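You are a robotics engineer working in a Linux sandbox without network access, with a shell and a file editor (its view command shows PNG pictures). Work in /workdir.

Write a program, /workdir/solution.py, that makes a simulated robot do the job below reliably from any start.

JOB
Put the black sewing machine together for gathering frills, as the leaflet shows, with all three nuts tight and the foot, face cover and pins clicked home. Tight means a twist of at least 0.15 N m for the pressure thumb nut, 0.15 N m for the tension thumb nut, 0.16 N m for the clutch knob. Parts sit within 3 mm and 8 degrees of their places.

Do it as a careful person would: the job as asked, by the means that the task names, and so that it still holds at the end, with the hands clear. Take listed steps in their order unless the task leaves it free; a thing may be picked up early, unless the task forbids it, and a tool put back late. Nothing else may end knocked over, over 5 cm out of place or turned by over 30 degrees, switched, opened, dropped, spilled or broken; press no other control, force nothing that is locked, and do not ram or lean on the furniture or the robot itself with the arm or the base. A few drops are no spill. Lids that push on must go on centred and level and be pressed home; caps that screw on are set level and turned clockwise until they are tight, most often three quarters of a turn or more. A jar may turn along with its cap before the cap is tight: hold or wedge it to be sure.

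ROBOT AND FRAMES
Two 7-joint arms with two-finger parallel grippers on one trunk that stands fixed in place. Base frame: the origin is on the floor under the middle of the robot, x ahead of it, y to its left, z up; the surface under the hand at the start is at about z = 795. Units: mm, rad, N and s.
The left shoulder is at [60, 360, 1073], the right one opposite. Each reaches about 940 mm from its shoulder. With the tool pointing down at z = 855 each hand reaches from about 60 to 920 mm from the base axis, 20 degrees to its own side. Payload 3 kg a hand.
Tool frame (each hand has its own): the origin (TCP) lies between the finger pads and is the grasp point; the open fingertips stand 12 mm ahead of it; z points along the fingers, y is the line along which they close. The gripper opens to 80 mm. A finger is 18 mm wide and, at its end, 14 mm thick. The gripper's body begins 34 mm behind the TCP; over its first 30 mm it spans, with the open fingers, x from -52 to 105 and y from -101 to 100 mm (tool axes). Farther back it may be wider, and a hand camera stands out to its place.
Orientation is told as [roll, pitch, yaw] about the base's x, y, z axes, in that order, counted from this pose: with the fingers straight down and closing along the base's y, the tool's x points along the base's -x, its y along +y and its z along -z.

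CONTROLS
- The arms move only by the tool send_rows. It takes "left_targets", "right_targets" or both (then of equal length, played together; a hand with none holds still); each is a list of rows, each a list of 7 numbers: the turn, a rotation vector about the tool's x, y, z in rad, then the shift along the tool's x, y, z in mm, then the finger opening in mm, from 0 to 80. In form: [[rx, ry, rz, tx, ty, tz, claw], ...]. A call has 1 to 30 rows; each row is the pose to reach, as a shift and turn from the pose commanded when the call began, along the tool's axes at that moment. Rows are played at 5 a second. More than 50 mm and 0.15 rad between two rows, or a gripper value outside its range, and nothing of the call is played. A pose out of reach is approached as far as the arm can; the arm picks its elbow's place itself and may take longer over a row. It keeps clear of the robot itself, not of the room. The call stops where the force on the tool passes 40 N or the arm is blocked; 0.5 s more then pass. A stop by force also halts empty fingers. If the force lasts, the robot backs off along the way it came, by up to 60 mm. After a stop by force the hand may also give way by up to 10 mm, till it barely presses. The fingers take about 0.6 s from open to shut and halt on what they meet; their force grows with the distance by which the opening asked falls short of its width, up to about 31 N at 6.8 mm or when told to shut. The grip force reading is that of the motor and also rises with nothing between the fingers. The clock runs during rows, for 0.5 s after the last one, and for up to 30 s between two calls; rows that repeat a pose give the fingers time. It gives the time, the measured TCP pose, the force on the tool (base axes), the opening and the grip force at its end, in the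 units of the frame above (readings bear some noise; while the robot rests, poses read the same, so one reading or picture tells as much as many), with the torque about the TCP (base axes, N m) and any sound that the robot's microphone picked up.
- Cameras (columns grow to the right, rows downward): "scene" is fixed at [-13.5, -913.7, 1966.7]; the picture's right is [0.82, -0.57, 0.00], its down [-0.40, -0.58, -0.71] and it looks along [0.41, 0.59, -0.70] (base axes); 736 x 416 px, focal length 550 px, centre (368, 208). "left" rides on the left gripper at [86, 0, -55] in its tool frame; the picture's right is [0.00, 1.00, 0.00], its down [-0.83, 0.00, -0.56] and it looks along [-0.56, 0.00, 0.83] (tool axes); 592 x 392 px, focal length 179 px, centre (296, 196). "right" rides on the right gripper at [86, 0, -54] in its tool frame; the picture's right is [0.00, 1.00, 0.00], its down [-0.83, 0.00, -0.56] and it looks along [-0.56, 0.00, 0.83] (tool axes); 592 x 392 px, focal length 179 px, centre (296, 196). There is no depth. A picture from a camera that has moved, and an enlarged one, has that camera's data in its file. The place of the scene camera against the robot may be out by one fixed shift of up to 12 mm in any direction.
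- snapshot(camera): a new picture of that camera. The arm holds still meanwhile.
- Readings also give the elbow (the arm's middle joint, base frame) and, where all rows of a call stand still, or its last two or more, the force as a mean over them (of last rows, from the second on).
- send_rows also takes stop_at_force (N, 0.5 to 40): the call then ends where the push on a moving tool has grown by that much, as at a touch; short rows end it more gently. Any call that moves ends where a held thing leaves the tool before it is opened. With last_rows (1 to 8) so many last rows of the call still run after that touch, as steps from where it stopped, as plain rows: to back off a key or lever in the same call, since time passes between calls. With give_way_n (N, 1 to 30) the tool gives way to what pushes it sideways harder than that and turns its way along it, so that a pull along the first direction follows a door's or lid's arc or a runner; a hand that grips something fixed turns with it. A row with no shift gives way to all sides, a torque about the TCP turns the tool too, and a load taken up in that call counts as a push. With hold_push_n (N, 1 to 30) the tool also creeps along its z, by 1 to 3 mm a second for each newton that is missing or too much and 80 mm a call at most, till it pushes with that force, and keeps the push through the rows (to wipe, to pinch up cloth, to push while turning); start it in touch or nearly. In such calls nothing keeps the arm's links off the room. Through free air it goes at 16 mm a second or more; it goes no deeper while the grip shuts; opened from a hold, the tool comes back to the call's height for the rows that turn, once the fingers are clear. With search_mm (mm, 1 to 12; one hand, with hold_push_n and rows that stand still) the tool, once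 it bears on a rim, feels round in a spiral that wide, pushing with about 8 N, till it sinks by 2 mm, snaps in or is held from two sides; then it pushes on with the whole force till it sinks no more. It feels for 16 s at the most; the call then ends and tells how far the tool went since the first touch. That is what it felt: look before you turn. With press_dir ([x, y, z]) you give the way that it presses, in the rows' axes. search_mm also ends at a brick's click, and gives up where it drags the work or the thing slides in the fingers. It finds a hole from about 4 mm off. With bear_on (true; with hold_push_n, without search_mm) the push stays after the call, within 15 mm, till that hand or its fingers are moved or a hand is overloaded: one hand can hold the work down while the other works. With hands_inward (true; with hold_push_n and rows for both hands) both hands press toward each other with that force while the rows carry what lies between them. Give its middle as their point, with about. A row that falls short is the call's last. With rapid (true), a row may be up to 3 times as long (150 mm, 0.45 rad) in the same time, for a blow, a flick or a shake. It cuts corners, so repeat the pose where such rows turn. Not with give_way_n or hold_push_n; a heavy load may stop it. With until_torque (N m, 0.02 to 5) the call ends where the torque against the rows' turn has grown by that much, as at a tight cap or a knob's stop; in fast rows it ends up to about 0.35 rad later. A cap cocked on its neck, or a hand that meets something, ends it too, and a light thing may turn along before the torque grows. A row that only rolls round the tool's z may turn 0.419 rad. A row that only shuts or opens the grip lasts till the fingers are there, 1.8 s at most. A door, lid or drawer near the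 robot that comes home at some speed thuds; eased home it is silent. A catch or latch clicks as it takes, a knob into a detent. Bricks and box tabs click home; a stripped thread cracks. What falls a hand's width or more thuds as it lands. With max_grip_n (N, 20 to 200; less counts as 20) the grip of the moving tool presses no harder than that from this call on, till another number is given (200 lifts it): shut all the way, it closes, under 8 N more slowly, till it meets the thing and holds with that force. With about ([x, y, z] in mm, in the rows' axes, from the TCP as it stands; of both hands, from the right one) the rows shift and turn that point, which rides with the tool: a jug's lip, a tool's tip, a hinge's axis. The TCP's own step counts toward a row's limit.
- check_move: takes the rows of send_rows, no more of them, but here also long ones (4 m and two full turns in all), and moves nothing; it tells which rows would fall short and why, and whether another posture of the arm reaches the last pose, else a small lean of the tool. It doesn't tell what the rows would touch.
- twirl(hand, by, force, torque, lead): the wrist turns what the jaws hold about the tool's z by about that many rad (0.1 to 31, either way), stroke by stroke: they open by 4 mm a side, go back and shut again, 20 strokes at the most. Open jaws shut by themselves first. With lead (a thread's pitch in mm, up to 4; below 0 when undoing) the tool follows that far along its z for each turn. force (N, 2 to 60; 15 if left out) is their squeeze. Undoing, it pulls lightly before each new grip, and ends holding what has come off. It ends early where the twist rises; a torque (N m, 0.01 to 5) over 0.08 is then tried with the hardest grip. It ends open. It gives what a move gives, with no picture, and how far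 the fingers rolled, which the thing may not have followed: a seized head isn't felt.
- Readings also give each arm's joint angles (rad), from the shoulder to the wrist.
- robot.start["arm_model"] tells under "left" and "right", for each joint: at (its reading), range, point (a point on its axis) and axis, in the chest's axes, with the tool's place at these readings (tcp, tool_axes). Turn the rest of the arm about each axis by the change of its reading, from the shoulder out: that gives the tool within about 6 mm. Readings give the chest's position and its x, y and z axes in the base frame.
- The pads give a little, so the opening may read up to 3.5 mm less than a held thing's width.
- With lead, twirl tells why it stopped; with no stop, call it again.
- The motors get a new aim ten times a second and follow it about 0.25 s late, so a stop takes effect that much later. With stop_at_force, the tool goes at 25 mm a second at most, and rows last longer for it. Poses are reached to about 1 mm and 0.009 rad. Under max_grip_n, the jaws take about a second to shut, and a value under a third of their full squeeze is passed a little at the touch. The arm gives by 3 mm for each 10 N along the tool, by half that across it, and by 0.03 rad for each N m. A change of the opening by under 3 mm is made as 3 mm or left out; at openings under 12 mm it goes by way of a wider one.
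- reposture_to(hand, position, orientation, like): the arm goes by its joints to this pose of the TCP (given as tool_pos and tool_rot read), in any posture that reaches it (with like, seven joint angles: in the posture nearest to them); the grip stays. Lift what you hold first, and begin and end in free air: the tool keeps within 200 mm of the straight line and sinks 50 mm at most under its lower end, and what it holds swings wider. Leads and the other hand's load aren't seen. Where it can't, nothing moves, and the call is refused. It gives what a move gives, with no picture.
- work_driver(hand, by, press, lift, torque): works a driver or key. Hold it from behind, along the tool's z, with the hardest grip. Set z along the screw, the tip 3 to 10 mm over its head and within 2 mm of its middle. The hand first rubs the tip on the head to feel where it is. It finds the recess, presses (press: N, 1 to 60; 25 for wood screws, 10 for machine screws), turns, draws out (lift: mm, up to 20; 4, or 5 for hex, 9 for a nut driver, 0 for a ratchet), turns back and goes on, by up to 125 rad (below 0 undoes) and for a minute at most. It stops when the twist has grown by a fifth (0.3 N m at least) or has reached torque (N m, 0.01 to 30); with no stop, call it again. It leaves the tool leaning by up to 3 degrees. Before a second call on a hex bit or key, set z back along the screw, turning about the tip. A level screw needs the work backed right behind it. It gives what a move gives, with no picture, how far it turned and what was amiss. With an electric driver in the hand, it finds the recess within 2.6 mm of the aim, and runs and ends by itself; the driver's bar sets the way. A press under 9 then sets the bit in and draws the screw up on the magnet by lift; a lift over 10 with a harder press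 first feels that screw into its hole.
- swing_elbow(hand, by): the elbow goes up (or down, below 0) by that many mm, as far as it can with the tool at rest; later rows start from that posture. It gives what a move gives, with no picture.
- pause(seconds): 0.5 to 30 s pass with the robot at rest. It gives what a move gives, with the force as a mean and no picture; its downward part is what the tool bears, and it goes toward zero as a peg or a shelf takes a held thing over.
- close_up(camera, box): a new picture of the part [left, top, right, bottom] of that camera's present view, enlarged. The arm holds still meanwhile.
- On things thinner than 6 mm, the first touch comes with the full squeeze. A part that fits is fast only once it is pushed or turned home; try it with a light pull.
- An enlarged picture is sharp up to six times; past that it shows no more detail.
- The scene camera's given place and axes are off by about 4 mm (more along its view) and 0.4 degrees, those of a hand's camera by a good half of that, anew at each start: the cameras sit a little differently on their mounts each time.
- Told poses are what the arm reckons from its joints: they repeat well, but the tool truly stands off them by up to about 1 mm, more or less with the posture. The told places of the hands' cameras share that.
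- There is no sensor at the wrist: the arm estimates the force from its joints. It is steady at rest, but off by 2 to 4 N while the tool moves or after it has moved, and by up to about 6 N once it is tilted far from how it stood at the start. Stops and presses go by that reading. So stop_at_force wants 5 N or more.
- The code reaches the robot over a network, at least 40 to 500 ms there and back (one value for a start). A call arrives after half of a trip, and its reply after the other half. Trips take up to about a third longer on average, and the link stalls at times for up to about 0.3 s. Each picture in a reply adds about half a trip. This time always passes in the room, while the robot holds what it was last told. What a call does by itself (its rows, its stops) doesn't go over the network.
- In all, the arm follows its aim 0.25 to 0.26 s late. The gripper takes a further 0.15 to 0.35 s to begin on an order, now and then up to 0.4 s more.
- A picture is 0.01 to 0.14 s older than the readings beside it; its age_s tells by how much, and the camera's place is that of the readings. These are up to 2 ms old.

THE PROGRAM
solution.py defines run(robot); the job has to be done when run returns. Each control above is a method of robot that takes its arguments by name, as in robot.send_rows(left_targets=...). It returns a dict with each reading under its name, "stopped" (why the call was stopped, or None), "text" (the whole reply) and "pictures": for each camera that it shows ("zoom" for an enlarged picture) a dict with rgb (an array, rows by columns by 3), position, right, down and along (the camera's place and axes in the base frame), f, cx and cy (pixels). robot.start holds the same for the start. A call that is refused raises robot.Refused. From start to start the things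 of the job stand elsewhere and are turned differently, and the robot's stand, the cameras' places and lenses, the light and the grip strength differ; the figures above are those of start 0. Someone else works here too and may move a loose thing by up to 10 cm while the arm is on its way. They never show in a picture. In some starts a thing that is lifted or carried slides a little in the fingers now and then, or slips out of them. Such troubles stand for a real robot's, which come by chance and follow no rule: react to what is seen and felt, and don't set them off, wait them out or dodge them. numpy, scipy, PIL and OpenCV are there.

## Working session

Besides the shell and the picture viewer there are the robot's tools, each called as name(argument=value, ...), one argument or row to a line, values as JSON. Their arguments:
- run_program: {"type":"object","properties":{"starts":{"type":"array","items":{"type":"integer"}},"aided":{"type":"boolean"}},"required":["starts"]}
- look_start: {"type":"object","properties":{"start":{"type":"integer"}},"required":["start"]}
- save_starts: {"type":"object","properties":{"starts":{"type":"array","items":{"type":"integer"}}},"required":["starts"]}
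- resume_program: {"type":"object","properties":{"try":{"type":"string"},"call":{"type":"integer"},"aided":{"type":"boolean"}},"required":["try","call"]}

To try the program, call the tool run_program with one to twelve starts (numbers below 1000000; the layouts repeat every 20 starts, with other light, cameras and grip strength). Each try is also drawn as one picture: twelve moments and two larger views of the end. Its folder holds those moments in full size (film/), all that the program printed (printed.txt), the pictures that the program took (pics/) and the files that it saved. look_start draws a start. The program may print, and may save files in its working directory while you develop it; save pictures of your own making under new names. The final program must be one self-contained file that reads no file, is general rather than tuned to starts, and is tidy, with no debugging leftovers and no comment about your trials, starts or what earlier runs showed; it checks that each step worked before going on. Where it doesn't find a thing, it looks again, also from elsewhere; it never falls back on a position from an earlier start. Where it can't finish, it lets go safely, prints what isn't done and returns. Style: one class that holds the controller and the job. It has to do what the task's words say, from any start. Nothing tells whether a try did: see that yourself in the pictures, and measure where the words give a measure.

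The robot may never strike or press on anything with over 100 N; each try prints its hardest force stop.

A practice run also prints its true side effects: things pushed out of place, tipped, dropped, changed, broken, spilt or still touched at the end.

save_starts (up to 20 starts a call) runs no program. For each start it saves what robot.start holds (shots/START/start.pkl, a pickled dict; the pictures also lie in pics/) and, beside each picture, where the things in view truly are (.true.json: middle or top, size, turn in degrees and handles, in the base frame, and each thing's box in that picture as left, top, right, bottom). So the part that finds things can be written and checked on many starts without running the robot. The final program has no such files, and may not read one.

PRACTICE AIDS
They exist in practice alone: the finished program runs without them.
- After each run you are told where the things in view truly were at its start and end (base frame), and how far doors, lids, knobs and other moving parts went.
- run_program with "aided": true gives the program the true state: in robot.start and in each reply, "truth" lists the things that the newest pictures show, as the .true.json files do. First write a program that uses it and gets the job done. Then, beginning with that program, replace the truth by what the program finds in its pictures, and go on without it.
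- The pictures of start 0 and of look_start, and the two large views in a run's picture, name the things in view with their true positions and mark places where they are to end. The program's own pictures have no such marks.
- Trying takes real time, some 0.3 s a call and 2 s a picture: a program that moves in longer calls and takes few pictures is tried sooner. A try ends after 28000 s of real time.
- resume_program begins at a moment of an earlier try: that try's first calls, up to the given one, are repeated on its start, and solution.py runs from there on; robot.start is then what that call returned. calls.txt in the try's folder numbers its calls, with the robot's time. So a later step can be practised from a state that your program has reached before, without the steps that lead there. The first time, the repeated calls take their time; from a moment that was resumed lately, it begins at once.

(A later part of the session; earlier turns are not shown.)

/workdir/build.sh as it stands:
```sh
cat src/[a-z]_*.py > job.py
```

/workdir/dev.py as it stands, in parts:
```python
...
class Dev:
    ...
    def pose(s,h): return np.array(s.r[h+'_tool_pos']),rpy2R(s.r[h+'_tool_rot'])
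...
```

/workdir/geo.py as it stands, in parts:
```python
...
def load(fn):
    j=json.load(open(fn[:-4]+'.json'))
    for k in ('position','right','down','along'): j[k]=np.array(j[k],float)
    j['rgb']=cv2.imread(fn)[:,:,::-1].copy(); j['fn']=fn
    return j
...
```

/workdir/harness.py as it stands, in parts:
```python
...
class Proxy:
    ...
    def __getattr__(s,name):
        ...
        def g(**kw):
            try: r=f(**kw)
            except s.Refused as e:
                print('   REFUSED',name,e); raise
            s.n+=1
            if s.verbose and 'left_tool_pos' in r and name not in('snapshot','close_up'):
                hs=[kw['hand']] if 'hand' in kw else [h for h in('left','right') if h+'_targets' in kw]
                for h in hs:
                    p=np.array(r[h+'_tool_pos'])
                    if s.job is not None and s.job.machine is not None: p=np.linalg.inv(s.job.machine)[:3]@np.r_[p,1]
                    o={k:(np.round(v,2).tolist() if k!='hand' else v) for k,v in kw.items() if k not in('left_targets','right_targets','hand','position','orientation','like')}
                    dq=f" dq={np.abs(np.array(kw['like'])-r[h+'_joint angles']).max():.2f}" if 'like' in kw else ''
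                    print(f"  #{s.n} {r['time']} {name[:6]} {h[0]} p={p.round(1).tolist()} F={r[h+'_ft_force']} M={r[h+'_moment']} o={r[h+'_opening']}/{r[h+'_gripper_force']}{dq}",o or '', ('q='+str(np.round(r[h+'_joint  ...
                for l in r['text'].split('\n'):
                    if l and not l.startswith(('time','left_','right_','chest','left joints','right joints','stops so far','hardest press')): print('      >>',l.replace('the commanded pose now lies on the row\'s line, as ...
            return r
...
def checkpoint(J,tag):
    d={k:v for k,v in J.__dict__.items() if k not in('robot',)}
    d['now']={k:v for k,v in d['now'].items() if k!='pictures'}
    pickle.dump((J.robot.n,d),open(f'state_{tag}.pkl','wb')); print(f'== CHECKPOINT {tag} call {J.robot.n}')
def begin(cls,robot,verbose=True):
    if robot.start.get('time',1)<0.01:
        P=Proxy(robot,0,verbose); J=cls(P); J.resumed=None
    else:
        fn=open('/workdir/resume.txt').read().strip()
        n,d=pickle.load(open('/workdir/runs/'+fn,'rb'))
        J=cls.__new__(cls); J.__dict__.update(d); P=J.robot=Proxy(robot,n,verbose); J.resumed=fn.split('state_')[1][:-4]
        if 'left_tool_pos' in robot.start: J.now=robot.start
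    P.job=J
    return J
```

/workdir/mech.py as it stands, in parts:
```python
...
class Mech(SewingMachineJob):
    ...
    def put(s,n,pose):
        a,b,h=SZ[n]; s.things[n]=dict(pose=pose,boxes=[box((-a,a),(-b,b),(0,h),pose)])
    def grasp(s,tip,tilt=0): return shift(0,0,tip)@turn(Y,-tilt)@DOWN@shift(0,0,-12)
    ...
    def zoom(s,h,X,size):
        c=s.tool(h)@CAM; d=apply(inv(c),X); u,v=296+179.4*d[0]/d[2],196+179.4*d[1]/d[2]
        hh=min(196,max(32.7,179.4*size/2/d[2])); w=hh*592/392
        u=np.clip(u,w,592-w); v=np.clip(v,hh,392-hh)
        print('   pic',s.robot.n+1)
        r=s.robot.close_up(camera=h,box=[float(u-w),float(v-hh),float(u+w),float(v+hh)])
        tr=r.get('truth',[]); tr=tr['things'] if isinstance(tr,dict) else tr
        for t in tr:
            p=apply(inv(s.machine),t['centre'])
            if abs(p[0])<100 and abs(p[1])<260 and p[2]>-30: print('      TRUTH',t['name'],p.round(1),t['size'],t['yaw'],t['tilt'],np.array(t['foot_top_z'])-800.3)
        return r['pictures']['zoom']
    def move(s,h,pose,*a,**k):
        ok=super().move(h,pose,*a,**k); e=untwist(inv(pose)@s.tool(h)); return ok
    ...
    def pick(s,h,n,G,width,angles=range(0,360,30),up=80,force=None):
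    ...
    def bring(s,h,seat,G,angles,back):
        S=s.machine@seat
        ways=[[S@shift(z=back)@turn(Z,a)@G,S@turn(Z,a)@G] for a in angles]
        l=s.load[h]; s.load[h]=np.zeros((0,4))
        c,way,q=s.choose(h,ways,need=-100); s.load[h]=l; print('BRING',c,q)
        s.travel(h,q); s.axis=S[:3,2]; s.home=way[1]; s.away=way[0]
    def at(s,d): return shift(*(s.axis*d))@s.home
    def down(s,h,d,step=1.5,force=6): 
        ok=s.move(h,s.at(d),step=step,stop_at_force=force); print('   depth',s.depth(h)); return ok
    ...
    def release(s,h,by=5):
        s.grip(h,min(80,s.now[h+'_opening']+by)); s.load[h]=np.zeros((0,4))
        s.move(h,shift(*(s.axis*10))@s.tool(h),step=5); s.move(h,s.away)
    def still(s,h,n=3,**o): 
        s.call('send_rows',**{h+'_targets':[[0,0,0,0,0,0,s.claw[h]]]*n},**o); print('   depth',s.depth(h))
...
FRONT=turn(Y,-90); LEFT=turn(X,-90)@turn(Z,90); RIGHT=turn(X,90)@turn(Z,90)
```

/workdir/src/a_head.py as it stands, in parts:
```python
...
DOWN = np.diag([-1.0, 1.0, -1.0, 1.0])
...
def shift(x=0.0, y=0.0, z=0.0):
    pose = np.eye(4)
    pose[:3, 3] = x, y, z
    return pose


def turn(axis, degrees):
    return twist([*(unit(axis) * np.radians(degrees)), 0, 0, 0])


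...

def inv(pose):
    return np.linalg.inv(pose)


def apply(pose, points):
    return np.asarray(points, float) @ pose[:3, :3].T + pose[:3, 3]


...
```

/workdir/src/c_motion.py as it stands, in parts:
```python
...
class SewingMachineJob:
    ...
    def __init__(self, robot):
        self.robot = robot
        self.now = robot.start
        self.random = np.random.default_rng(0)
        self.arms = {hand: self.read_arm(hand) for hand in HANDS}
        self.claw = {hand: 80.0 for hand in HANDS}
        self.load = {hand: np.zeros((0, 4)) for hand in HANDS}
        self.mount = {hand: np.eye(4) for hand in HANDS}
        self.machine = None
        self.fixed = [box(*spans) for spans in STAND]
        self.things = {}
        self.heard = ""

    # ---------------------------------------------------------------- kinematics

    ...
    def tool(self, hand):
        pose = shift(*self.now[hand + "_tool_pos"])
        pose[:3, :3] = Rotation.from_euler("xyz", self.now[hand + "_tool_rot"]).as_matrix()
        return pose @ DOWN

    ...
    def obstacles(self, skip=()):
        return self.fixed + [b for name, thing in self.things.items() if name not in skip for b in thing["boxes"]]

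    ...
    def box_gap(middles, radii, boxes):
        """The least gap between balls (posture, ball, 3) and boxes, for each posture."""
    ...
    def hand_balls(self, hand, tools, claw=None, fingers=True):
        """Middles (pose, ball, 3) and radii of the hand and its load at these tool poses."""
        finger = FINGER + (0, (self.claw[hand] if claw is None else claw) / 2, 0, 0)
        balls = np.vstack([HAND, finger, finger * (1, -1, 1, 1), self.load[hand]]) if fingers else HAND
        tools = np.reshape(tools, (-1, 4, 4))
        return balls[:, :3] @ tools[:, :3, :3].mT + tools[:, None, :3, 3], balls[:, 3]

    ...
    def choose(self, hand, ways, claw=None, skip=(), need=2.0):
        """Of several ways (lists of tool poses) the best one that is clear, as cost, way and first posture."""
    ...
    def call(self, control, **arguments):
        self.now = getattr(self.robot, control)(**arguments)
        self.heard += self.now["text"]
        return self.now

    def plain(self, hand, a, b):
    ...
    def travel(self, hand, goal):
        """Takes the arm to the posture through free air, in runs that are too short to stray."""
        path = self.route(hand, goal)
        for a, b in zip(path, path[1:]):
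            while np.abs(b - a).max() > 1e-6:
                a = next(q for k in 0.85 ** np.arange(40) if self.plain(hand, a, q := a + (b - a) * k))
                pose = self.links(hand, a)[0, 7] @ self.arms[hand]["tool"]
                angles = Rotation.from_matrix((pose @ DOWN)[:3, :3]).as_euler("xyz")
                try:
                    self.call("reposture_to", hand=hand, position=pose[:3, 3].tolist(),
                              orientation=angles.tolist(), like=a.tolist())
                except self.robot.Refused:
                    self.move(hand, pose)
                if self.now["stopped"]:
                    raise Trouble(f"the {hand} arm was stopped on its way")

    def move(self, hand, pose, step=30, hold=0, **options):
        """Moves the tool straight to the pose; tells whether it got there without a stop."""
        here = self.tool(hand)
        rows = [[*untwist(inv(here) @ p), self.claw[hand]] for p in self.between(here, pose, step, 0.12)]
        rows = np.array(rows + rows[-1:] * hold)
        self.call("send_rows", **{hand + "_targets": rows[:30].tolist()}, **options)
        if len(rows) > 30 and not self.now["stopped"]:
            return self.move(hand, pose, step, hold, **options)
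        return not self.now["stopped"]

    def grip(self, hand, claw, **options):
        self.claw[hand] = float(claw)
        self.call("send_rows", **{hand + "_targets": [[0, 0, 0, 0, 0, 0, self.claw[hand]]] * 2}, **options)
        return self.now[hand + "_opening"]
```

View /workdir/v/a.png

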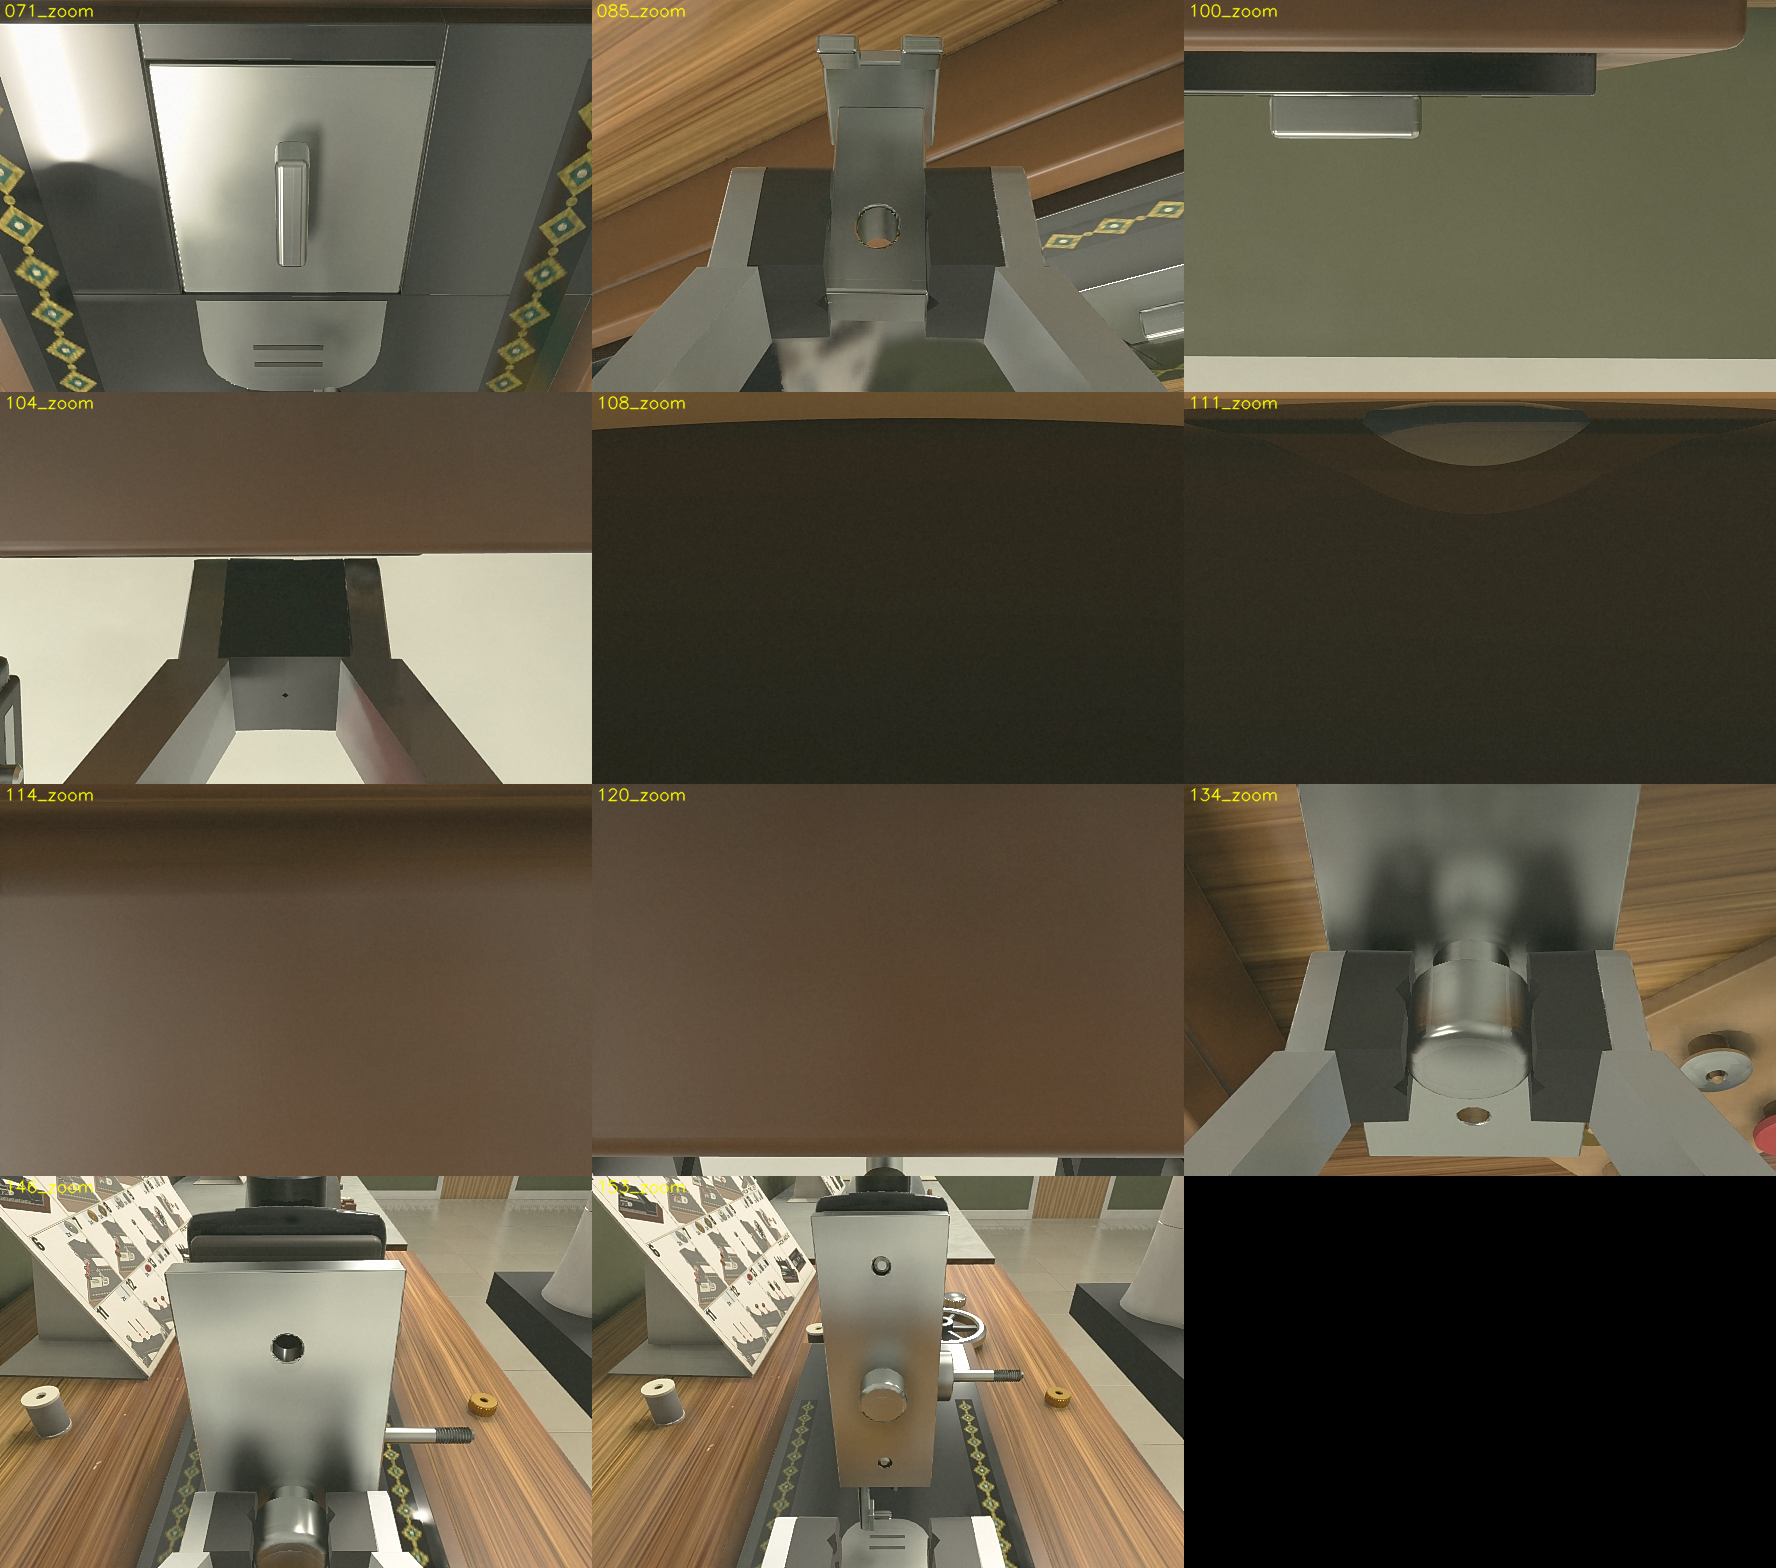

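```bash
cd /workdir && cat > solution.py <<'E'
import time
def run(robot):
    t=time.time(); print('begin',t%10000)
    for k in range(5):
        r=robot.send_rows(left_targets=[[0,0,0,0,0,-3*(i+1)*(-1)**k,80] for i in range(20)])
    print('rows',time.time()-t,r['time']); t=time.time()
    for k in range(3): robot.close_up(camera='left',box=[200,100,350,200])
    print('zoom',time.time()-t); t=time.time()
    for k in range(3): robot.snapshot(camera='left')
    print('snap',time.time()-t); print('end',time.time()%10000)
E
```

```text
(no output)
```

run_program(
  starts=[0,1,2,3,4,5],
)

```text
start 0: the program ran to its end; ended at 27 s after 11 calls; force stops 0; side effects: none; picture: runs/012_start0/film.png
truly, at the start (base frame, mm): bobbin case middle [321.0, 368.0, 745.0], turned 137.0 degrees; wound bobbin middle [806.0, 244.0, 746.0], turned -155.0 degrees; bobbin cover plate middle [397.0, 456.0, 747.0], turned 64.0 degrees; tension disc middle [572.0, 473.0, 758.0], turned -58.0 degrees; tension disc middle [601.0, 426.0, 758.0], turned -58.0 degrees; short spring middle [575.0, -246.0, 746.0], turned 179.0 degrees; spoked hand wheel middle [459.0, -256.0, 754.0], turned -177.0 degrees; clutch washer middle [630.0, 379.0, 758.0], turned -58.0 degrees; spool felt middle [623.0, 504.0, 758.0], turned -58.0 degrees; cotton reel middle [633.0, -201.0, 761.0], turned -52.0 degrees; spool felt middle [652.0, 458.0, 758.0], turned -58.0 degrees; cotton reel middle [783.0, -57.0, 761.0], turned 154.0 degrees; gathering foot middle [351.0, 225.0, 756.0], turned -128.0 degrees; face cover middle [443.0, 362.0, 751.0], turned -9.0 degrees; pressure thumb nut middle [564.0, -192.0, 748.0], turned 31.0 degrees; tension thumb nut middle [340.0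, -86.0, 746.0], turned -176.0 degrees
truly, at the end (base frame, mm): bobbin case middle [321.0, 368.0, 745.0], turned 137.0 degrees; wound bobbin middle [806.0, 244.0, 746.0], turned -155.0 degrees; bobbin cover plate middle [397.0, 456.0, 747.0], turned 64.0 degrees; long spring middle [678.0, 174.0, 749.0], turned 141.0 degrees; tension disc middle [572.0, 473.0, 758.0], turned -58.0 degrees; tension disc middle [601.0, 426.0, 758.0], turned -58.0 degrees; short spring middle [575.0, -246.0, 746.0], turned 179.0 degrees; spoked hand wheel middle [459.0, -256.0, 754.0], turned -177.0 degrees; clutch washer middle [630.0, 379.0, 758.0], turned -58.0 degrees; spool felt middle [623.0, 504.0, 758.0], turned -58.0 degrees; cotton reel middle [633.0, -201.0, 761.0], turned -52.0 degrees; spool felt middle [652.0, 458.0, 758.0], turned -58.0 degrees; cotton reel middle [783.0, -57.0, 761.0], turned 154.0 degrees; gathering foot middle [351.0, 225.0, 756.0], turned -128.0 degrees; face cover middle [443.0, 362.0, 751.0], turned -9.0 degrees; pressure thumb nut middle [564.0, -192.0, 748.0], turned 31.0 degrees
begin 2317.6797721385956
rows 23.750438928604126 23.8
zoom 6.250473737716675
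snap 4.252694845199585
end 2351.9334976673126

start 1: the program ran to its end; ended at 26 s after 11 calls; force stops 0; side effects: none; picture: runs/012_start1/film.png
truly, at the start (base frame, mm): bobbin case middle [651.0, 410.0, 745.0], turned 163.0 degrees; wound bobbin middle [532.0, 616.0, 746.0], turned 83.0 degrees; bobbin cover plate middle [421.0, 395.0, 747.0], turned 164.0 degrees; long spring middle [350.0, 384.0, 749.0], turned -145.0 degrees; tension disc middle [520.0, 510.0, 758.0], turned -90.0 degrees; tension disc middle [520.0, 455.0, 758.0], turned -90.0 degrees; short spring middle [367.0, -128.0, 746.0], turned -159.0 degrees; spoked hand wheel middle [341.0, -241.0, 754.0], turned -98.0 degrees; clutch washer middle [520.0, 400.0, 758.0], turned -90.0 degrees; spool felt middle [580.0, 510.0, 758.0], turned -90.0 degrees; cotton reel middle [463.0, -140.0, 761.0], turned 115.0 degrees; spool felt middle [580.0, 455.0, 758.0], turned -90.0 degrees; cotton reel middle [468.0, -385.0, 761.0], turned 90.0 degrees; gathering foot middle [292.0, 235.0, 756.0], turned -109.0 degrees; face cover middle [354.0, 523.0, 751.0], turned 124.0 degrees; pressure thumb nut middle [340.0, 116.0, 748.0], turned 26.0 degrees
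truly, at the end (base frame, mm): bobbin case middle [651.0, 410.0, 745.0], turned 163.0 degrees; wound bobbin middle [532.0, 616.0, 746.0], turned 83.0 degrees; bobbin cover plate middle [421.0, 395.0, 747.0], turned 164.0 degrees; long spring middle [350.0, 384.0, 749.0], turned -145.0 degrees; tension disc middle [520.0, 510.0, 758.0], turned -90.0 degrees; tension disc middle [520.0, 455.0, 758.0], turned -90.0 degrees; short spring middle [367.0, -128.0, 746.0], turned -159.0 degrees; spoked hand wheel middle [341.0, -241.0, 754.0], turned -98.0 degrees; clutch washer middle [520.0, 400.0, 758.0], turned -90.0 degrees; spool felt middle [580.0, 510.0, 758.0], turned -90.0 degrees; cotton reel middle [463.0, -140.0, 761.0], turned 115.0 degrees; spool felt middle [580.0, 455.0, 758.0], turned -90.0 degrees; cotton reel middle [468.0, -385.0, 761.0], turned 90.0 degrees; gathering foot middle [292.0, 235.0, 756.0], turned -109.0 degrees; face cover middle [354.0, 523.0, 751.0], turned 124.0 degrees; pressure thumb nut middle [340.0, 116.0, 748.0], turned 26.0 degrees
begin 2353.4769146442413
rows 21.60132145881653 23.5
zoom 3.486577272415161
snap 2.909414768218994
end 2381.4743316173553

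start 2: the program ran to its end; ended at 28 s after 11 calls; force stops 0; side effects: none; picture: runs/012_start2/film.png
truly, at the start (base frame, mm): bobbin case middle [389.0, 562.0, 745.0], turned 135.0 degrees; wound bobbin middle [449.0, 673.0, 746.0], turned -177.0 degrees; bobbin cover plate middle [368.0, 436.0, 747.0], turned -67.0 degrees; long spring middle [492.0, -101.0, 749.0], turned 46.0 degrees; tension disc middle [625.0, 559.0, 758.0], turned -57.0 degrees; tension disc middle [655.0, 513.0, 758.0], turned -57.0 degrees; short spring middle [437.0, -98.0, 746.0], turned -66.0 degrees; spoked hand wheel middle [580.0, -342.0, 754.0], turned 145.0 degrees; clutch washer middle [685.0, 466.0, 758.0], turned -57.0 degrees; spool felt middle [676.0, 591.0, 758.0], turned -57.0 degrees; cotton reel middle [345.0, 24.0, 761.0], turned 85.0 degrees; spool felt middle [706.0, 545.0, 758.0], turned -57.0 degrees; cotton reel middle [663.0, -85.0, 761.0], turned 96.0 degrees; gathering foot middle [363.0, 367.0, 756.0], turned -86.0 degrees; face cover middle [473.0, 497.0, 751.0], turned -78.0 degrees; pressure thumb nut middle [299.0, 311.0, 748.0], turned 10.0 degrees
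truly, at the end (base frame, mm): bobbin case middle [389.0, 562.0, 745.0], turned 135.0 degrees; wound bobbin middle [449.0, 673.0, 746.0], turned -177.0 degrees; bobbin cover plate middle [368.0, 436.0, 747.0], turned -67.0 degrees; long spring middle [492.0, -101.0, 749.0], turned 46.0 degrees; tension disc middle [625.0, 559.0, 758.0], turned -57.0 degrees; tension disc middle [655.0, 513.0, 758.0], turned -57.0 degrees; short spring middle [437.0, -98.0, 746.0], turned -66.0 degrees; spoked hand wheel middle [580.0, -342.0, 754.0], turned 145.0 degrees; clutch washer middle [685.0, 466.0, 758.0], turned -57.0 degrees; spool felt middle [676.0, 591.0, 758.0], turned -57.0 degrees; cotton reel middle [345.0, 24.0, 761.0], turned 85.0 degrees; spool felt middle [706.0, 545.0, 758.0], turned -57.0 degrees; cotton reel middle [663.0, -85.0, 761.0], turned 96.0 degrees; gathering foot middle [363.0, 367.0, 756.0], turned -86.0 degrees; face cover middle [473.0, 497.0, 751.0], turned -78.0 degrees; pressure thumb nut middle [299.0, 311.0, 748.0], turned 10.0 degrees
begin 2314.5010046958923
rows 24.135875940322876 24.4
zoom 6.190107822418213
snap 4.82224440574646
end 2349.6493513584137

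start 3: the program ran to its end; ended at 27 s after 11 calls; force stops 0; side effects: none; picture: runs/012_start3/film.png
truly, at the start (base frame, mm): bobbin case middle [640.0, 398.0, 745.0], turned 59.0 degrees; wound bobbin middle [789.0, 7.0, 746.0], turned 90.0 degrees; bobbin cover plate middle [491.0, 225.0, 747.0], turned 97.0 degrees; long spring middle [446.0, -93.0, 749.0], turned -61.0 degrees; tension disc middle [758.0, 330.0, 758.0], turned -106.0 degrees; tension disc middle [743.0, 277.0, 758.0], turned -106.0 degrees; short spring middle [520.0, -325.0, 746.0], turned 92.0 degrees; spoked hand wheel middle [514.0, -523.0, 754.0], turned -104.0 degrees; clutch washer middle [727.0, 224.0, 758.0], turned -106.0 degrees; spool felt middle [816.0, 313.0, 758.0], turned -106.0 degrees; cotton reel middle [826.0, -105.0, 761.0], turned -154.0 degrees; spool felt middle [800.0, 260.0, 758.0], turned -106.0 degrees; cotton reel middle [666.0, -501.0, 761.0], turned -28.0 degrees; gathering foot middle [461.0, 41.0, 756.0], turned -118.0 degrees; face cover middle [562.0, 398.0, 751.0], turned 81.0 degrees; pressure thumb nut middle [463.0, 150.0, 748.0], turned 141.0 degrees
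truly, at the end (base frame, mm): bobbin case middle [640.0, 398.0, 745.0], turned 59.0 degrees; wound bobbin middle [789.0, 7.0, 746.0], turned 90.0 degrees; bobbin cover plate middle [491.0, 225.0, 747.0], turned 97.0 degrees; long spring middle [446.0, -93.0, 749.0], turned -61.0 degrees; tension disc middle [758.0, 330.0, 758.0], turned -106.0 degrees; tension disc middle [743.0, 277.0, 758.0], turned -106.0 degrees; short spring middle [520.0, -325.0, 746.0], turned 92.0 degrees; spoked hand wheel middle [514.0, -523.0, 754.0], turned -104.0 degrees; clutch washer middle [727.0, 224.0, 758.0], turned -106.0 degrees; spool felt middle [816.0, 313.0, 758.0], turned -106.0 degrees; cotton reel middle [826.0, -105.0, 761.0], turned -154.0 degrees; spool felt middle [800.0, 260.0, 758.0], turned -106.0 degrees; cotton reel middle [666.0, -501.0, 761.0], turned -28.0 degrees; gathering foot middle [461.0, 41.0, 756.0], turned -118.0 degrees; face cover middle [562.0, 398.0, 751.0], turned 81.0 degrees; pressure thumb nut middle [463.0, 150.0, 748.0], turned 141.0 degrees
begin 2318.244152069092
rows 23.765279054641724 24.0
zoom 5.306158542633057
snap 4.421903371810913
end 2351.7376177310944

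start 4: the program ran to its end; ended at 26 s after 11 calls; force stops 0; side effects: none; picture: runs/012_start4/film.png
truly, at the start (base frame, mm): bobbin case middle [456.0, 176.0, 745.0], turned 128.0 degrees; wound bobbin middle [492.0, 123.0, 746.0], turned -124.0 degrees; bobbin cover plate middle [580.0, 282.0, 747.0], turned -131.0 degrees; long spring middle [424.0, -119.0, 749.0], turned -85.0 degrees; tension disc middle [789.0, 368.0, 758.0], turned -118.0 degrees; tension disc middle [763.0, 319.0, 758.0], turned -118.0 degrees; short spring middle [518.0, 29.0, 746.0], turned -16.0 degrees; spoked hand wheel middle [641.0, -429.0, 754.0], turned 168.0 degrees; clutch washer middle [737.0, 271.0, 758.0], turned -118.0 degrees; spool felt middle [842.0, 339.0, 758.0], turned -118.0 degrees; cotton reel middle [567.0, -567.0, 761.0], turned -180.0 degrees; spool felt middle [816.0, 291.0, 758.0], turned -118.0 degrees; cotton reel middle [689.0, -279.0, 761.0], turned 117.0 degrees; gathering foot middle [456.0, 37.0, 756.0], turned -111.0 degrees; face cover middle [577.0, 388.0, 751.0], turned 18.0 degrees; pressure thumb nut middle [791.0, 88.0, 748.0], turned 100.0 degrees
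truly, at the end (base frame, mm): bobbin case middle [456.0, 176.0, 745.0], turned 128.0 degrees; wound bobbin middle [492.0, 123.0, 746.0], turned -124.0 degrees; bobbin cover plate middle [580.0, 282.0, 747.0], turned -131.0 degrees; long spring middle [424.0, -119.0, 749.0], turned -85.0 degrees; tension disc middle [789.0, 368.0, 758.0], turned -118.0 degrees; tension disc middle [763.0, 319.0, 758.0], turned -118.0 degrees; short spring middle [518.0, 29.0, 746.0], turned -16.0 degrees; spoked hand wheel middle [641.0, -429.0, 754.0], turned 168.0 degrees; clutch washer middle [737.0, 271.0, 758.0], turned -118.0 degrees; spool felt middle [842.0, 339.0, 758.0], turned -118.0 degrees; cotton reel middle [567.0, -567.0, 761.0], turned -180.0 degrees; spool felt middle [816.0, 291.0, 758.0], turned -118.0 degrees; cotton reel middle [689.0, -279.0, 761.0], turned 117.0 degrees; gathering foot middle [456.0, 37.0, 756.0], turned -111.0 degrees; face cover middle [577.0, 388.0, 751.0], turned 18.0 degrees; pressure thumb nut middle [791.0, 88.0, 748.0], turned 100.0 degrees
begin 2357.349228143692
rows 20.89775562286377 23.7
zoom 3.769303560256958
snap 2.9177086353302
end 2384.9341118335724

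start 5: the program ran to its end; ended at 23 s after 11 calls; force stops 0; side effects: none; picture: runs/012_start5/film.png
truly, at the start (base frame, mm): bobbin case middle [696.0, 394.0, 745.0], turned -128.0 degrees; wound bobbin middle [423.0, 400.0, 746.0], turned -8.0 degrees; bobbin cover plate middle [805.0, -17.0, 747.0], turned -101.0 degrees; long spring middle [438.0, -44.0, 749.0], turned -152.0 degrees; tension disc middle [620.0, 299.0, 758.0], turned -73.0 degrees; tension disc middle [636.0, 246.0, 758.0], turned -73.0 degrees; short spring middle [453.0, -485.0, 746.0], turned 43.0 degrees; spoked hand wheel middle [578.0, -409.0, 754.0], turned -61.0 degrees; clutch washer middle [652.0, 194.0, 758.0], turned -73.0 degrees; spool felt middle [677.0, 317.0, 758.0], turned -73.0 degrees; cotton reel middle [520.0, -637.0, 761.0], turned 34.0 degrees; spool felt middle [693.0, 264.0, 758.0], turned -73.0 degrees; cotton reel middle [420.0, -327.0, 761.0], turned 65.0 degrees; gathering foot middle [414.0, 38.0, 756.0], turned -88.0 degrees; face cover middle [436.0, 253.0, 751.0], turned -107.0 degrees; pressure thumb nut middle [549.0, 162.0, 748.0], turned 76.0 degrees
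truly, at the end (base frame, mm): bobbin case middle [696.0, 394.0, 745.0], turned -128.0 degrees; wound bobbin middle [423.0, 400.0, 746.0], turned -8.0 degrees; bobbin cover plate middle [805.0, -17.0, 747.0], turned -101.0 degrees; long spring middle [438.0, -44.0, 749.0], turned -152.0 degrees; tension disc middle [620.0, 299.0, 758.0], turned -73.0 degrees; tension disc middle [636.0, 246.0, 758.0], turned -73.0 degrees; short spring middle [453.0, -485.0, 746.0], turned 43.0 degrees; spoked hand wheel middle [578.0, -409.0, 754.0], turned -61.0 degrees; clutch washer middle [652.0, 194.0, 758.0], turned -73.0 degrees; spool felt middle [677.0, 317.0, 758.0], turned -73.0 degrees; cotton reel middle [520.0, -637.0, 761.0], turned 34.0 degrees; spool felt middle [693.0, 264.0, 758.0], turned -73.0 degrees; cotton reel middle [420.0, -327.0, 761.0], turned 65.0 degrees; gathering foot middle [414.0, 38.0, 756.0], turned -88.0 degrees; face cover middle [436.0, 253.0, 751.0], turned -107.0 degrees; pressure thumb nut middle [549.0, 162.0, 748.0], turned 76.0 degrees
begin 2318.7126784324646
rows 23.105695247650146 22.9
zoom 3.3299825191497803
snap 3.2715256214141846
end 2348.4199752807617
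```

```bash
cd /workdir; for d in $(ls -d runs/* | tail -6); do echo $d $(cat $d/printed.txt); done
```

```text
runs/012_start0 begin 2317.6797721385956 rows 23.750438928604126 23.8 zoom 6.250473737716675 snap 4.252694845199585 end 2351.9334976673126
runs/012_start1 begin 2353.4769146442413 rows 21.60132145881653 23.5 zoom 3.486577272415161 snap 2.909414768218994 end 2381.4743316173553
runs/012_start2 begin 2314.5010046958923 rows 24.135875940322876 24.4 zoom 6.190107822418213 snap 4.82224440574646 end 2349.6493513584137
runs/012_start3 begin 2318.244152069092 rows 23.765279054641724 24.0 zoom 5.306158542633057 snap 4.421903371810913 end 2351.7376177310944
runs/012_start4 begin 2357.349228143692 rows 20.89775562286377 23.7 zoom 3.769303560256958 snap 2.9177086353302 end 2384.9341118335724
runs/012_start5 begin 2318.7126784324646 rows 23.105695247650146 22.9 zoom 3.3299825191497803 snap 3.2715256214141846 end 2348.4199752807617
```

```bash
cd /workdir && python - <<'E'
s=open('/workdir/harness.py').read()
s=s.replace('''        fn=open('/workdir/resume.txt').read().strip()
        n,d=pickle.load(open('/workdir/runs/'+fn,'rb'))
''','''        import glob
        best=None
        for f in sorted(glob.glob('/workdir/runs/*/state_*.pkl'))[::-1]:
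            try: n_,d_=pickle.load(open(f,'rb'))
            except Exception: continue
            dt=robot.start['time']-d_['now']['time']
            dq=max(np.abs(np.array(robot.start[h+'_joint angles'])-d_['now'][h+'_joint angles']).max() for h in('left','right'))
            e=dq*100+abs(dt)
            if best is None or e<best[0]-1e-9: best=(e,f,n_,d_)
            if e<0.1: break
        _,fn,n,d=best; print('resumed',fn,best[0])
''')
s=s.replace("                for l in r['text'].split('\\n'):","                extra=[k for k in r if k not in s.start and 'allow' not in k]\n                if extra: print('      KEYS',{k:r[k] for k in extra if k!='truth'})\n                for l in r['text'].split('\\n'):")
open('/workdir/harness.py','w').write(s)
s=open('/workdir/src/c_motion.py').read()
s=s.replace('''                angles = Rotation.from_matrix((pose @ DOWN)[:3, :3]).as_euler("xyz")
''','')
s=s.replace('orientation=angles.tolist()','orientation=roll_pitch_yaw(pose @ DOWN)')
s=s.replace('''        self.now = getattr(self.robot, control)(**arguments)
        self.heard += self.now["text"]
''','''        self.now = getattr(self.robot, control)(**arguments)
        self.heard += self.now["text"]
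        self.aim = {}
''')
s=s.replace('''        here = self.tool(hand)
        rows =''','''        here = self.aim.get(hand, self.tool(hand))
        rows =''')
s=s.replace('''            return self.move(hand, pose, step, hold, **options)
''','''            return self.move(hand, pose, step, hold, **options)
        if not self.now["stopped"] and np.linalg.norm(self.tool(hand)[:3, 3] - pose[:3, 3]) > 2:
            self.aim = {hand: pose}
''')
s=s.replace('''        self.heard = ""
''','''        self.heard = ""
        self.aim = {}
''')
open('/workdir/src/c_motion.py','w').write(s)
s=open('/workdir/src/a_head.py').read()
s=s.replace('''def inv(pose):''','''def roll_pitch_yaw(pose):
    yaw = np.arctan2(pose[1, 0], pose[0, 0])
    rest = turn(Z, -np.degrees(yaw)) @ pose
    return [float(np.arctan2(-rest[1, 2], rest[1, 1])), float(np.arctan2(-rest[2, 0], rest[0, 0])), float(yaw)]


def inv(pose):''')
open('/workdir/src/a_head.py','w').write(s)
s=open('/workdir/mech.py').read()
s=s.replace("for t in tr:\n","for t in tr:\n            if t['name'] in ('bobbin case','wound bobbin','bobbin cover plate') and s.robot.n>56: continue\n")
s=s.replace("    def at(s,d)","    def push(s,h,f=20,n=10,**o): s.still(h,n,hold_push_n=f,press_dir=[float(x) for x in -s.tool(h)[:3,:3].T@s.axis],**o)\n    def at(s,d)")
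open('/workdir/mech.py','w').write(s)
E
sh build.sh
cat > solution.py <<'E'
import sys; sys.path.insert(0,'/workdir')
from mech import *
def run(robot):
  J=begin(Mech,robot,1); h='left'; M=J.machine; J.aim={}
  if J.resumed=='plate':
    J.put('foot',shift(358.3,219.3,740)@turn(Z,-38))
    spot=shift(-62,160,0)@turn(Z,-22)
    G=J.grasp(16,0); J.pick(h,'foot',G,14,angles=(0,)); J.bring(h,spot,G,[0],50)
    J.move(h,J.at(8)); J.down(h,-3); J.release(h,12); J.zoom(h,apply(M@spot,(0,0,16)),60)
    P=M@spot
    G=shift(-9,0,22)@turn(Y,-60)@DOWN
    c,way,q=J.choose(h,[[P@shift(-40,0,25)@G,P@G,M@shift(-50,77.3,0)@G,M@shift(-8,77.3,0)@G]],need=-100); print(c,q,J.box_gap(*J.hand_balls(h,way,fingers=False),J.obstacles()))
    J.travel(h,q); checkpoint(J,'foot0')
    J.move(h,way[1],step=10,stop_at_force=8); J.grip(h,0); 
    J.move(h,shift(z=3)@way[1]); J.move(h,shift(z=3)@way[2]); J.zoom('right',apply(M,(-40,77,20)),100); J.move(h,M@shift(-16,77.3,0.5)@G); checkpoint(J,'foot1')
    J.home=M@shift(2,77.3,0.5)@G; J.axis=-X; J.down(h,2,step=1); J.zoom('right',apply(M,(-5,77,20)),60)
    J.grip(h,20); J.move(h,J.at(25),step=8); J.zoom('right',apply(M,(-5,77,20)),60); J.grip(h,0); checkpoint(J,'foot2')
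    J.down(h,-10,step=1.5,force=6); J.push(h,26,15); print(J.now['text']); J.move(h,J.at(40)); J.zoom('right',apply(M,(-5,77,20)),60)
    J.move(h,shift(-40,0,25)@J.at(60))
    checkpoint(J,'foot')
  if J.resumed=='face':
    J.grip(h,0); J.move(h,J.at(20)); J.down(h,0,force=6); J.push(h,26,15); print(J.now['text']); J.move(h,J.away)
    G=J.grasp(-2); S=shift(-29,72,117.7)@FRONT
    J.pick(h,'disc1',G,26); J.bring(h,S,G,[0,90,180,270],70); checkpoint(J,'disc0')
    J.move(h,J.at(42)); J.zoom(h,apply(M,(-65,72,118)),60); J.down(h,-3,step=2); J.zoom(h,apply(M,(-35,72,118)),60); J.release(h); J.zoom(h,apply(M,(-45,72,118)),60)
    checkpoint(J,'disc1')
E
```

```text
(no output)
```

resume_program(
  try="010_start0",
  call=55,
  aided=true,
)

```text
start 0: the program crashed; ended at 116 s after 16 calls; force stops 0; side effects: none; picture: runs/013_start0/film.png
truly, at the start (base frame, mm): bobbin case middle [321.0, 368.0, 745.0], turned 137.0 degrees; wound bobbin middle [806.0, 244.0, 746.0], turned -155.0 degrees; bobbin cover plate middle [397.0, 456.0, 747.0], turned 64.0 degrees; tension disc middle [572.0, 473.0, 758.0], turned -58.0 degrees; tension disc middle [601.0, 426.0, 758.0], turned -58.0 degrees; short spring middle [575.0, -246.0, 746.0], turned 179.0 degrees; spoked hand wheel middle [459.0, -256.0, 754.0], turned -177.0 degrees; clutch washer middle [630.0, 379.0, 758.0], turned -58.0 degrees; spool felt middle [623.0, 504.0, 758.0], turned -58.0 degrees; cotton reel middle [633.0, -201.0, 761.0], turned -52.0 degrees; spool felt middle [652.0, 458.0, 758.0], turned -58.0 degrees; cotton reel middle [783.0, -57.0, 761.0], turned 154.0 degrees; gathering foot middle [351.0, 225.0, 756.0], turned -128.0 degrees; face cover middle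 [443.0, 362.0, 751.0], turned -9.0 degrees; pressure thumb nut middle [564.0, -192.0, 748.0], turned 31.0 degrees; tension thumb nut middle [340.0, -86.0, 746.0], turned -176.0 degrees
truly, at the end (base frame, mm): bobbin case middle [540.0, 208.0, 783.0], turned 153.0 degrees; bobbin cover plate middle [540.0, 209.0, 803.0], turned 90.0 degrees; tension disc middle [572.0, 473.0, 758.0], turned -58.0 degrees; tension disc middle [601.0, 426.0, 758.0], turned -58.0 degrees; short spring middle [575.0, -246.0, 746.0], turned 179.0 degrees; spoked hand wheel middle [459.0, -256.0, 754.0], turned -177.0 degrees; clutch washer middle [630.0, 379.0, 758.0], turned -58.0 degrees; spool felt middle [623.0, 504.0, 758.0], turned -58.0 degrees; cotton reel middle [633.0, -201.0, 761.0], turned -52.0 degrees; spool felt middle [652.0, 458.0, 758.0], turned -58.0 degrees; cotton reel middle [783.0, -57.0, 761.0], turned 154.0 degrees; gathering foot middle [470.0, 234.0, 816.0], turned -112.0 degrees; face cover middle [443.0, 362.0, 751.0], turned -9.0 degrees; pressure thumb nut middle [564.0, -192.0, 748.0], turned 31.0 degrees; tension thumb nut middle [340.0, -86.0, 746.0], turned -176.0 degrees; clutch knob middle [422.0, -389.0, 749.0], turned -22.0 degrees
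191078356153039 [ 0.01  0.04  0.28  2.61 -0.03  0.49 -0.06]
  #66 107.5 repost l p=[-61.8, 160.2, 78.0] F=[0.0, -0.4, -1.1] M=[-0.04, -0.04, -0.08] o=13.3/30.6 dq=0.18  
  #67 108.8 send_r l p=[-61.8, 159.9, 35.5] F=[0.7, 0.2, 0.6] M=[0.08, -0.09, 0.04] o=13.3/31.4  
  #68 111.3 send_r l p=[-62.4, 159.1, 27.0] F=[0.5, -0.7, 0.9] M=[0.16, -0.03, 0.09] o=13.3/31.0 {'stop_at_force': 6} 
      KEYS {'stopped in row 8 (left hand)': "the force on the tool changed by as much as was asked; the commanded pose now lies on the row's line, as far along as the tool got"}
      >> stopped in row 8 (left hand): force; 
   depth -1.0
  #69 112.7 send_r l p=[-61.8, 159.8, 27.0] F=[0.3, -0.7, 1.0] M=[0.08, -0.05, 0.04] o=25.5/0.0  
      KEYS {'left_mean force': [0.35, -0.61, 0.9], 'right_mean force': [-1.33, 0.04, 0.09]}
  #70 114.1 send_r l p=[-62.1, 159.4, 36.8] F=[0.3, -0.7, 0.0] M=[0.16, -0.08, -0.07] o=25.5/0.2  
  #71 115.2 send_r l p=[-62.4, 160.8, 78.3] F=[0.6, 0.0, 0.1] M=[-0.08, 0.09, 0.03] o=25.5/0.1  
   pic 72
      TRUTH gathering foot [-69.6 163.7  15.7] [18.0, 32.0, 32.0] -112.0 90 [-0.3 31.7]
Traceback (most recent call last):
  File "solution.py", line 12, in run
    c,way,q=J.choose(h,[[P@shift(-40,0,25)@G,P@G,M@shift(-50,77.3,0)@G,M@shift(-8,77.3,0)@G]],need=-100); print(c,q,J.box_gap(*J.hand_balls(h,way,fingers=False),J.obstacles()))
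                                                                                                                               ~~~~~~~~~~~~^^^^^^^^^^^^^^^^^^^^^
  File "/workdir/job.py", line 194, in hand_balls
    tools = np.reshape(tools, (-1, 4, 4))
ValueError: cannot reshape array of size 1 into shape (4,4)
```

resume_program(
  try="011_start0",
  call=122,
  aided=true,
)

```text
start 0: the program ran to its end; ended at 260 s after 36 calls; force stops 3, the hardest at 40 N; side effects: none; picture: runs/014_start0/film.png
truly, at the start (base frame, mm): bobbin case middle [321.0, 368.0, 745.0], turned 137.0 degrees; wound bobbin middle [806.0, 244.0, 746.0], turned -155.0 degrees; bobbin cover plate middle [397.0, 456.0, 747.0], turned 64.0 degrees; tension disc middle [572.0, 473.0, 758.0], turned -58.0 degrees; tension disc middle [601.0, 426.0, 758.0], turned -58.0 degrees; short spring middle [575.0, -246.0, 746.0], turned 179.0 degrees; spoked hand wheel middle [459.0, -256.0, 754.0], turned -177.0 degrees; clutch washer middle [630.0, 379.0, 758.0], turned -58.0 degrees; spool felt middle [623.0, 504.0, 758.0], turned -58.0 degrees; cotton reel middle [633.0, -201.0, 761.0], turned -52.0 degrees; spool felt middle [652.0, 458.0, 758.0], turned -58.0 degrees; cotton reel middle [783.0, -57.0, 761.0], turned 154.0 degrees; gathering foot middle [351.0, 225.0, 756.0], turned -128.0 degrees; face cover middle [443.0, 362.0, 751.0], turned -9.0 degrees; pressure thumb nut middle [564.0, -192.0, 748.0], turned 31.0 degrees; tension thumb nut middle [340.0, -86.0, 746.0], turned -176.0 degrees
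truly, at the end (base frame, mm): bobbin cover plate middle [540.0, 209.0, 803.0], turned 90.0 degrees; long spring middle [678.0, 174.0, 749.0], turned 141.0 degrees; tension disc middle [572.0, 473.0, 758.0], turned -58.0 degrees; tension disc middle [507.0, 143.0, 917.0], turned 90.0 degrees; short spring middle [575.0, -246.0, 746.0], turned 179.0 degrees; spoked hand wheel middle [459.0, -256.0, 754.0], turned -177.0 degrees; clutch washer middle [630.0, 379.0, 758.0], turned -58.0 degrees; spool felt middle [623.0, 504.0, 758.0], turned -58.0 degrees; cotton reel middle [633.0, -201.0, 761.0], turned -52.0 degrees; spool felt middle [652.0, 458.0, 758.0], turned -58.0 degrees; cotton reel middle [783.0, -57.0, 761.0], turned 154.0 degrees; gathering foot middle [493.0, 147.0, 816.0], turned -89.0 degrees; face cover middle [540.0, 174.0, 933.0], turned -180.0 degrees; pressure thumb nut middle [564.0, -192.0, 748.0], turned 31.0 degrees; tension thumb nut middle [340.0, -86.0, 746.0], turned -176.0 degrees; clutch knob middle [422.0, -389.0, 749.0], turned -22.0 degrees
st l p=[-138.3, 126.8, 447.3] F=[-0.3, 0.5, -0.4] M=[-0.32, -0.07, -0.11] o=25.5/30.9 dq=0.04  
  #146 242.5 repost l p=[-121.4, 54.4, 371.4] F=[-0.4, -0.2, -1.5] M=[-0.43, -0.12, -0.13] o=25.5/31.3 dq=0.10  
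  #147 243.8 repost l p=[-116.2, 17.8, 305.1] F=[-0.3, -1.7, -0.4] M=[-0.59, -0.14, -0.21] o=25.5/31.2 dq=0.05  
  #148 245.1 repost l p=[-115.5, 2.5, 233.4] F=[1.0, -1.2, -1.1] M=[-0.56, -0.36, -0.12] o=25.5/31.2 dq=0.16  
  #149 246.3 repost l p=[-115.3, 9.9, 180.6] F=[0.0, -1.4, -0.8] M=[-0.54, -0.28, -0.14] o=25.5/30.6 dq=0.08  
  #150 247.6 repost l p=[-112.8, 35.9, 138.0] F=[1.0, -1.6, -1.1] M=[-0.47, -0.31, 0.11] o=25.5/31.1 dq=0.05  
  #151 248.9 repost l p=[-108.5, 71.8, 117.8] F=[1.4, -2.1, 0.0] M=[-0.51, -0.2, 0.14] o=25.5/30.7 dq=0.02  
== CHECKPOINT disc0 call 151
  #152 249.9 send_r l p=[-81.1, 72.2, 117.7] F=[0.5, -0.4, -0.9] M=[-0.57, -0.21, -0.2] o=25.5/30.9  
   pic 153
      TRUTH tension disc [-72.6  72.7 117.7] [26.0, 26.0, 4.0] 109.0 91 [104.7 131.7]
      TRUTH gathering foot [-46.6  76.7  15.7] [18.0, 32.0, 32.0] -89.0 90 [-0.3 31.7]
      TRUTH face cover [  0.4 103.7 132.7] [122.0, 44.0, 23.0] -180.0 90 [ 71.7 193.7]
  #154 255.6 send_r l p=[-41.9, 71.9, 117.8] F=[0.8, -0.6, -1.5] M=[-0.56, -0.2, -0.18] o=25.5/30.8 {'stop_at_force': 6} 
      KEYS {'stopped in row 22 (left hand)': "the force on the tool changed by as much as was asked; the commanded pose now lies on the row's line, as far along as the tool got"}
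      >> stopped in row 22 (left hand): force; 
   depth 2.95
   pic 155
      TRUTH tension disc [-32.6  72.7 117.7] [26.0, 26.0, 4.0] 108.0 91 [104.7 131.7]
      TRUTH gathering foot [-46.6  76.7  15.7] [18.0, 32.0, 32.0] -89.0 90 [-0.3 31.7]
      TRUTH face cover [  0.4 103.7 132.7] [122.0, 44.0, 23.0] -180.0 90 [ 71.7 193.7]
  #156 257.3 send_r l p=[-41.9, 71.9, 117.8] F=[0.8, -0.6, -1.2] M=[-0.56, -0.21, -0.18] o=30.4/0.0  
      KEYS {'left_mean force': [0.83, -0.58, -1.27], 'right_mean force': [0.33, -0.42, -1.36]}
  #157 258.5 send_r l p=[-51.9, 71.9, 117.9] F=[0.4, -0.8, -0.9] M=[-0.36, -0.13, -0.08] o=30.4/0.0  
  #158 259.6 send_r l p=[-108.4, 72.2, 117.1] F=[2.5, -2.3, -0.9] M=[-0.32, -0.24, 0.07] o=30.4/0.1  
   pic 159
      TRUTH tension disc [-32.6  72.7 116.7] [26.0, 26.0, 4.0] 90.0 90 [103.7 130.7]
      TRUTH gathering foot [-46.6  76.7  15.7] [18.0, 32.0, 32.0] -89.0 90 [-0.3 31.7]
      TRUTH face cover [  0.4 103.7 132.7] [122.0, 44.0, 23.0] -180.0 90 [ 71.7 193.7]
== CHECKPOINT disc1 call 159
```

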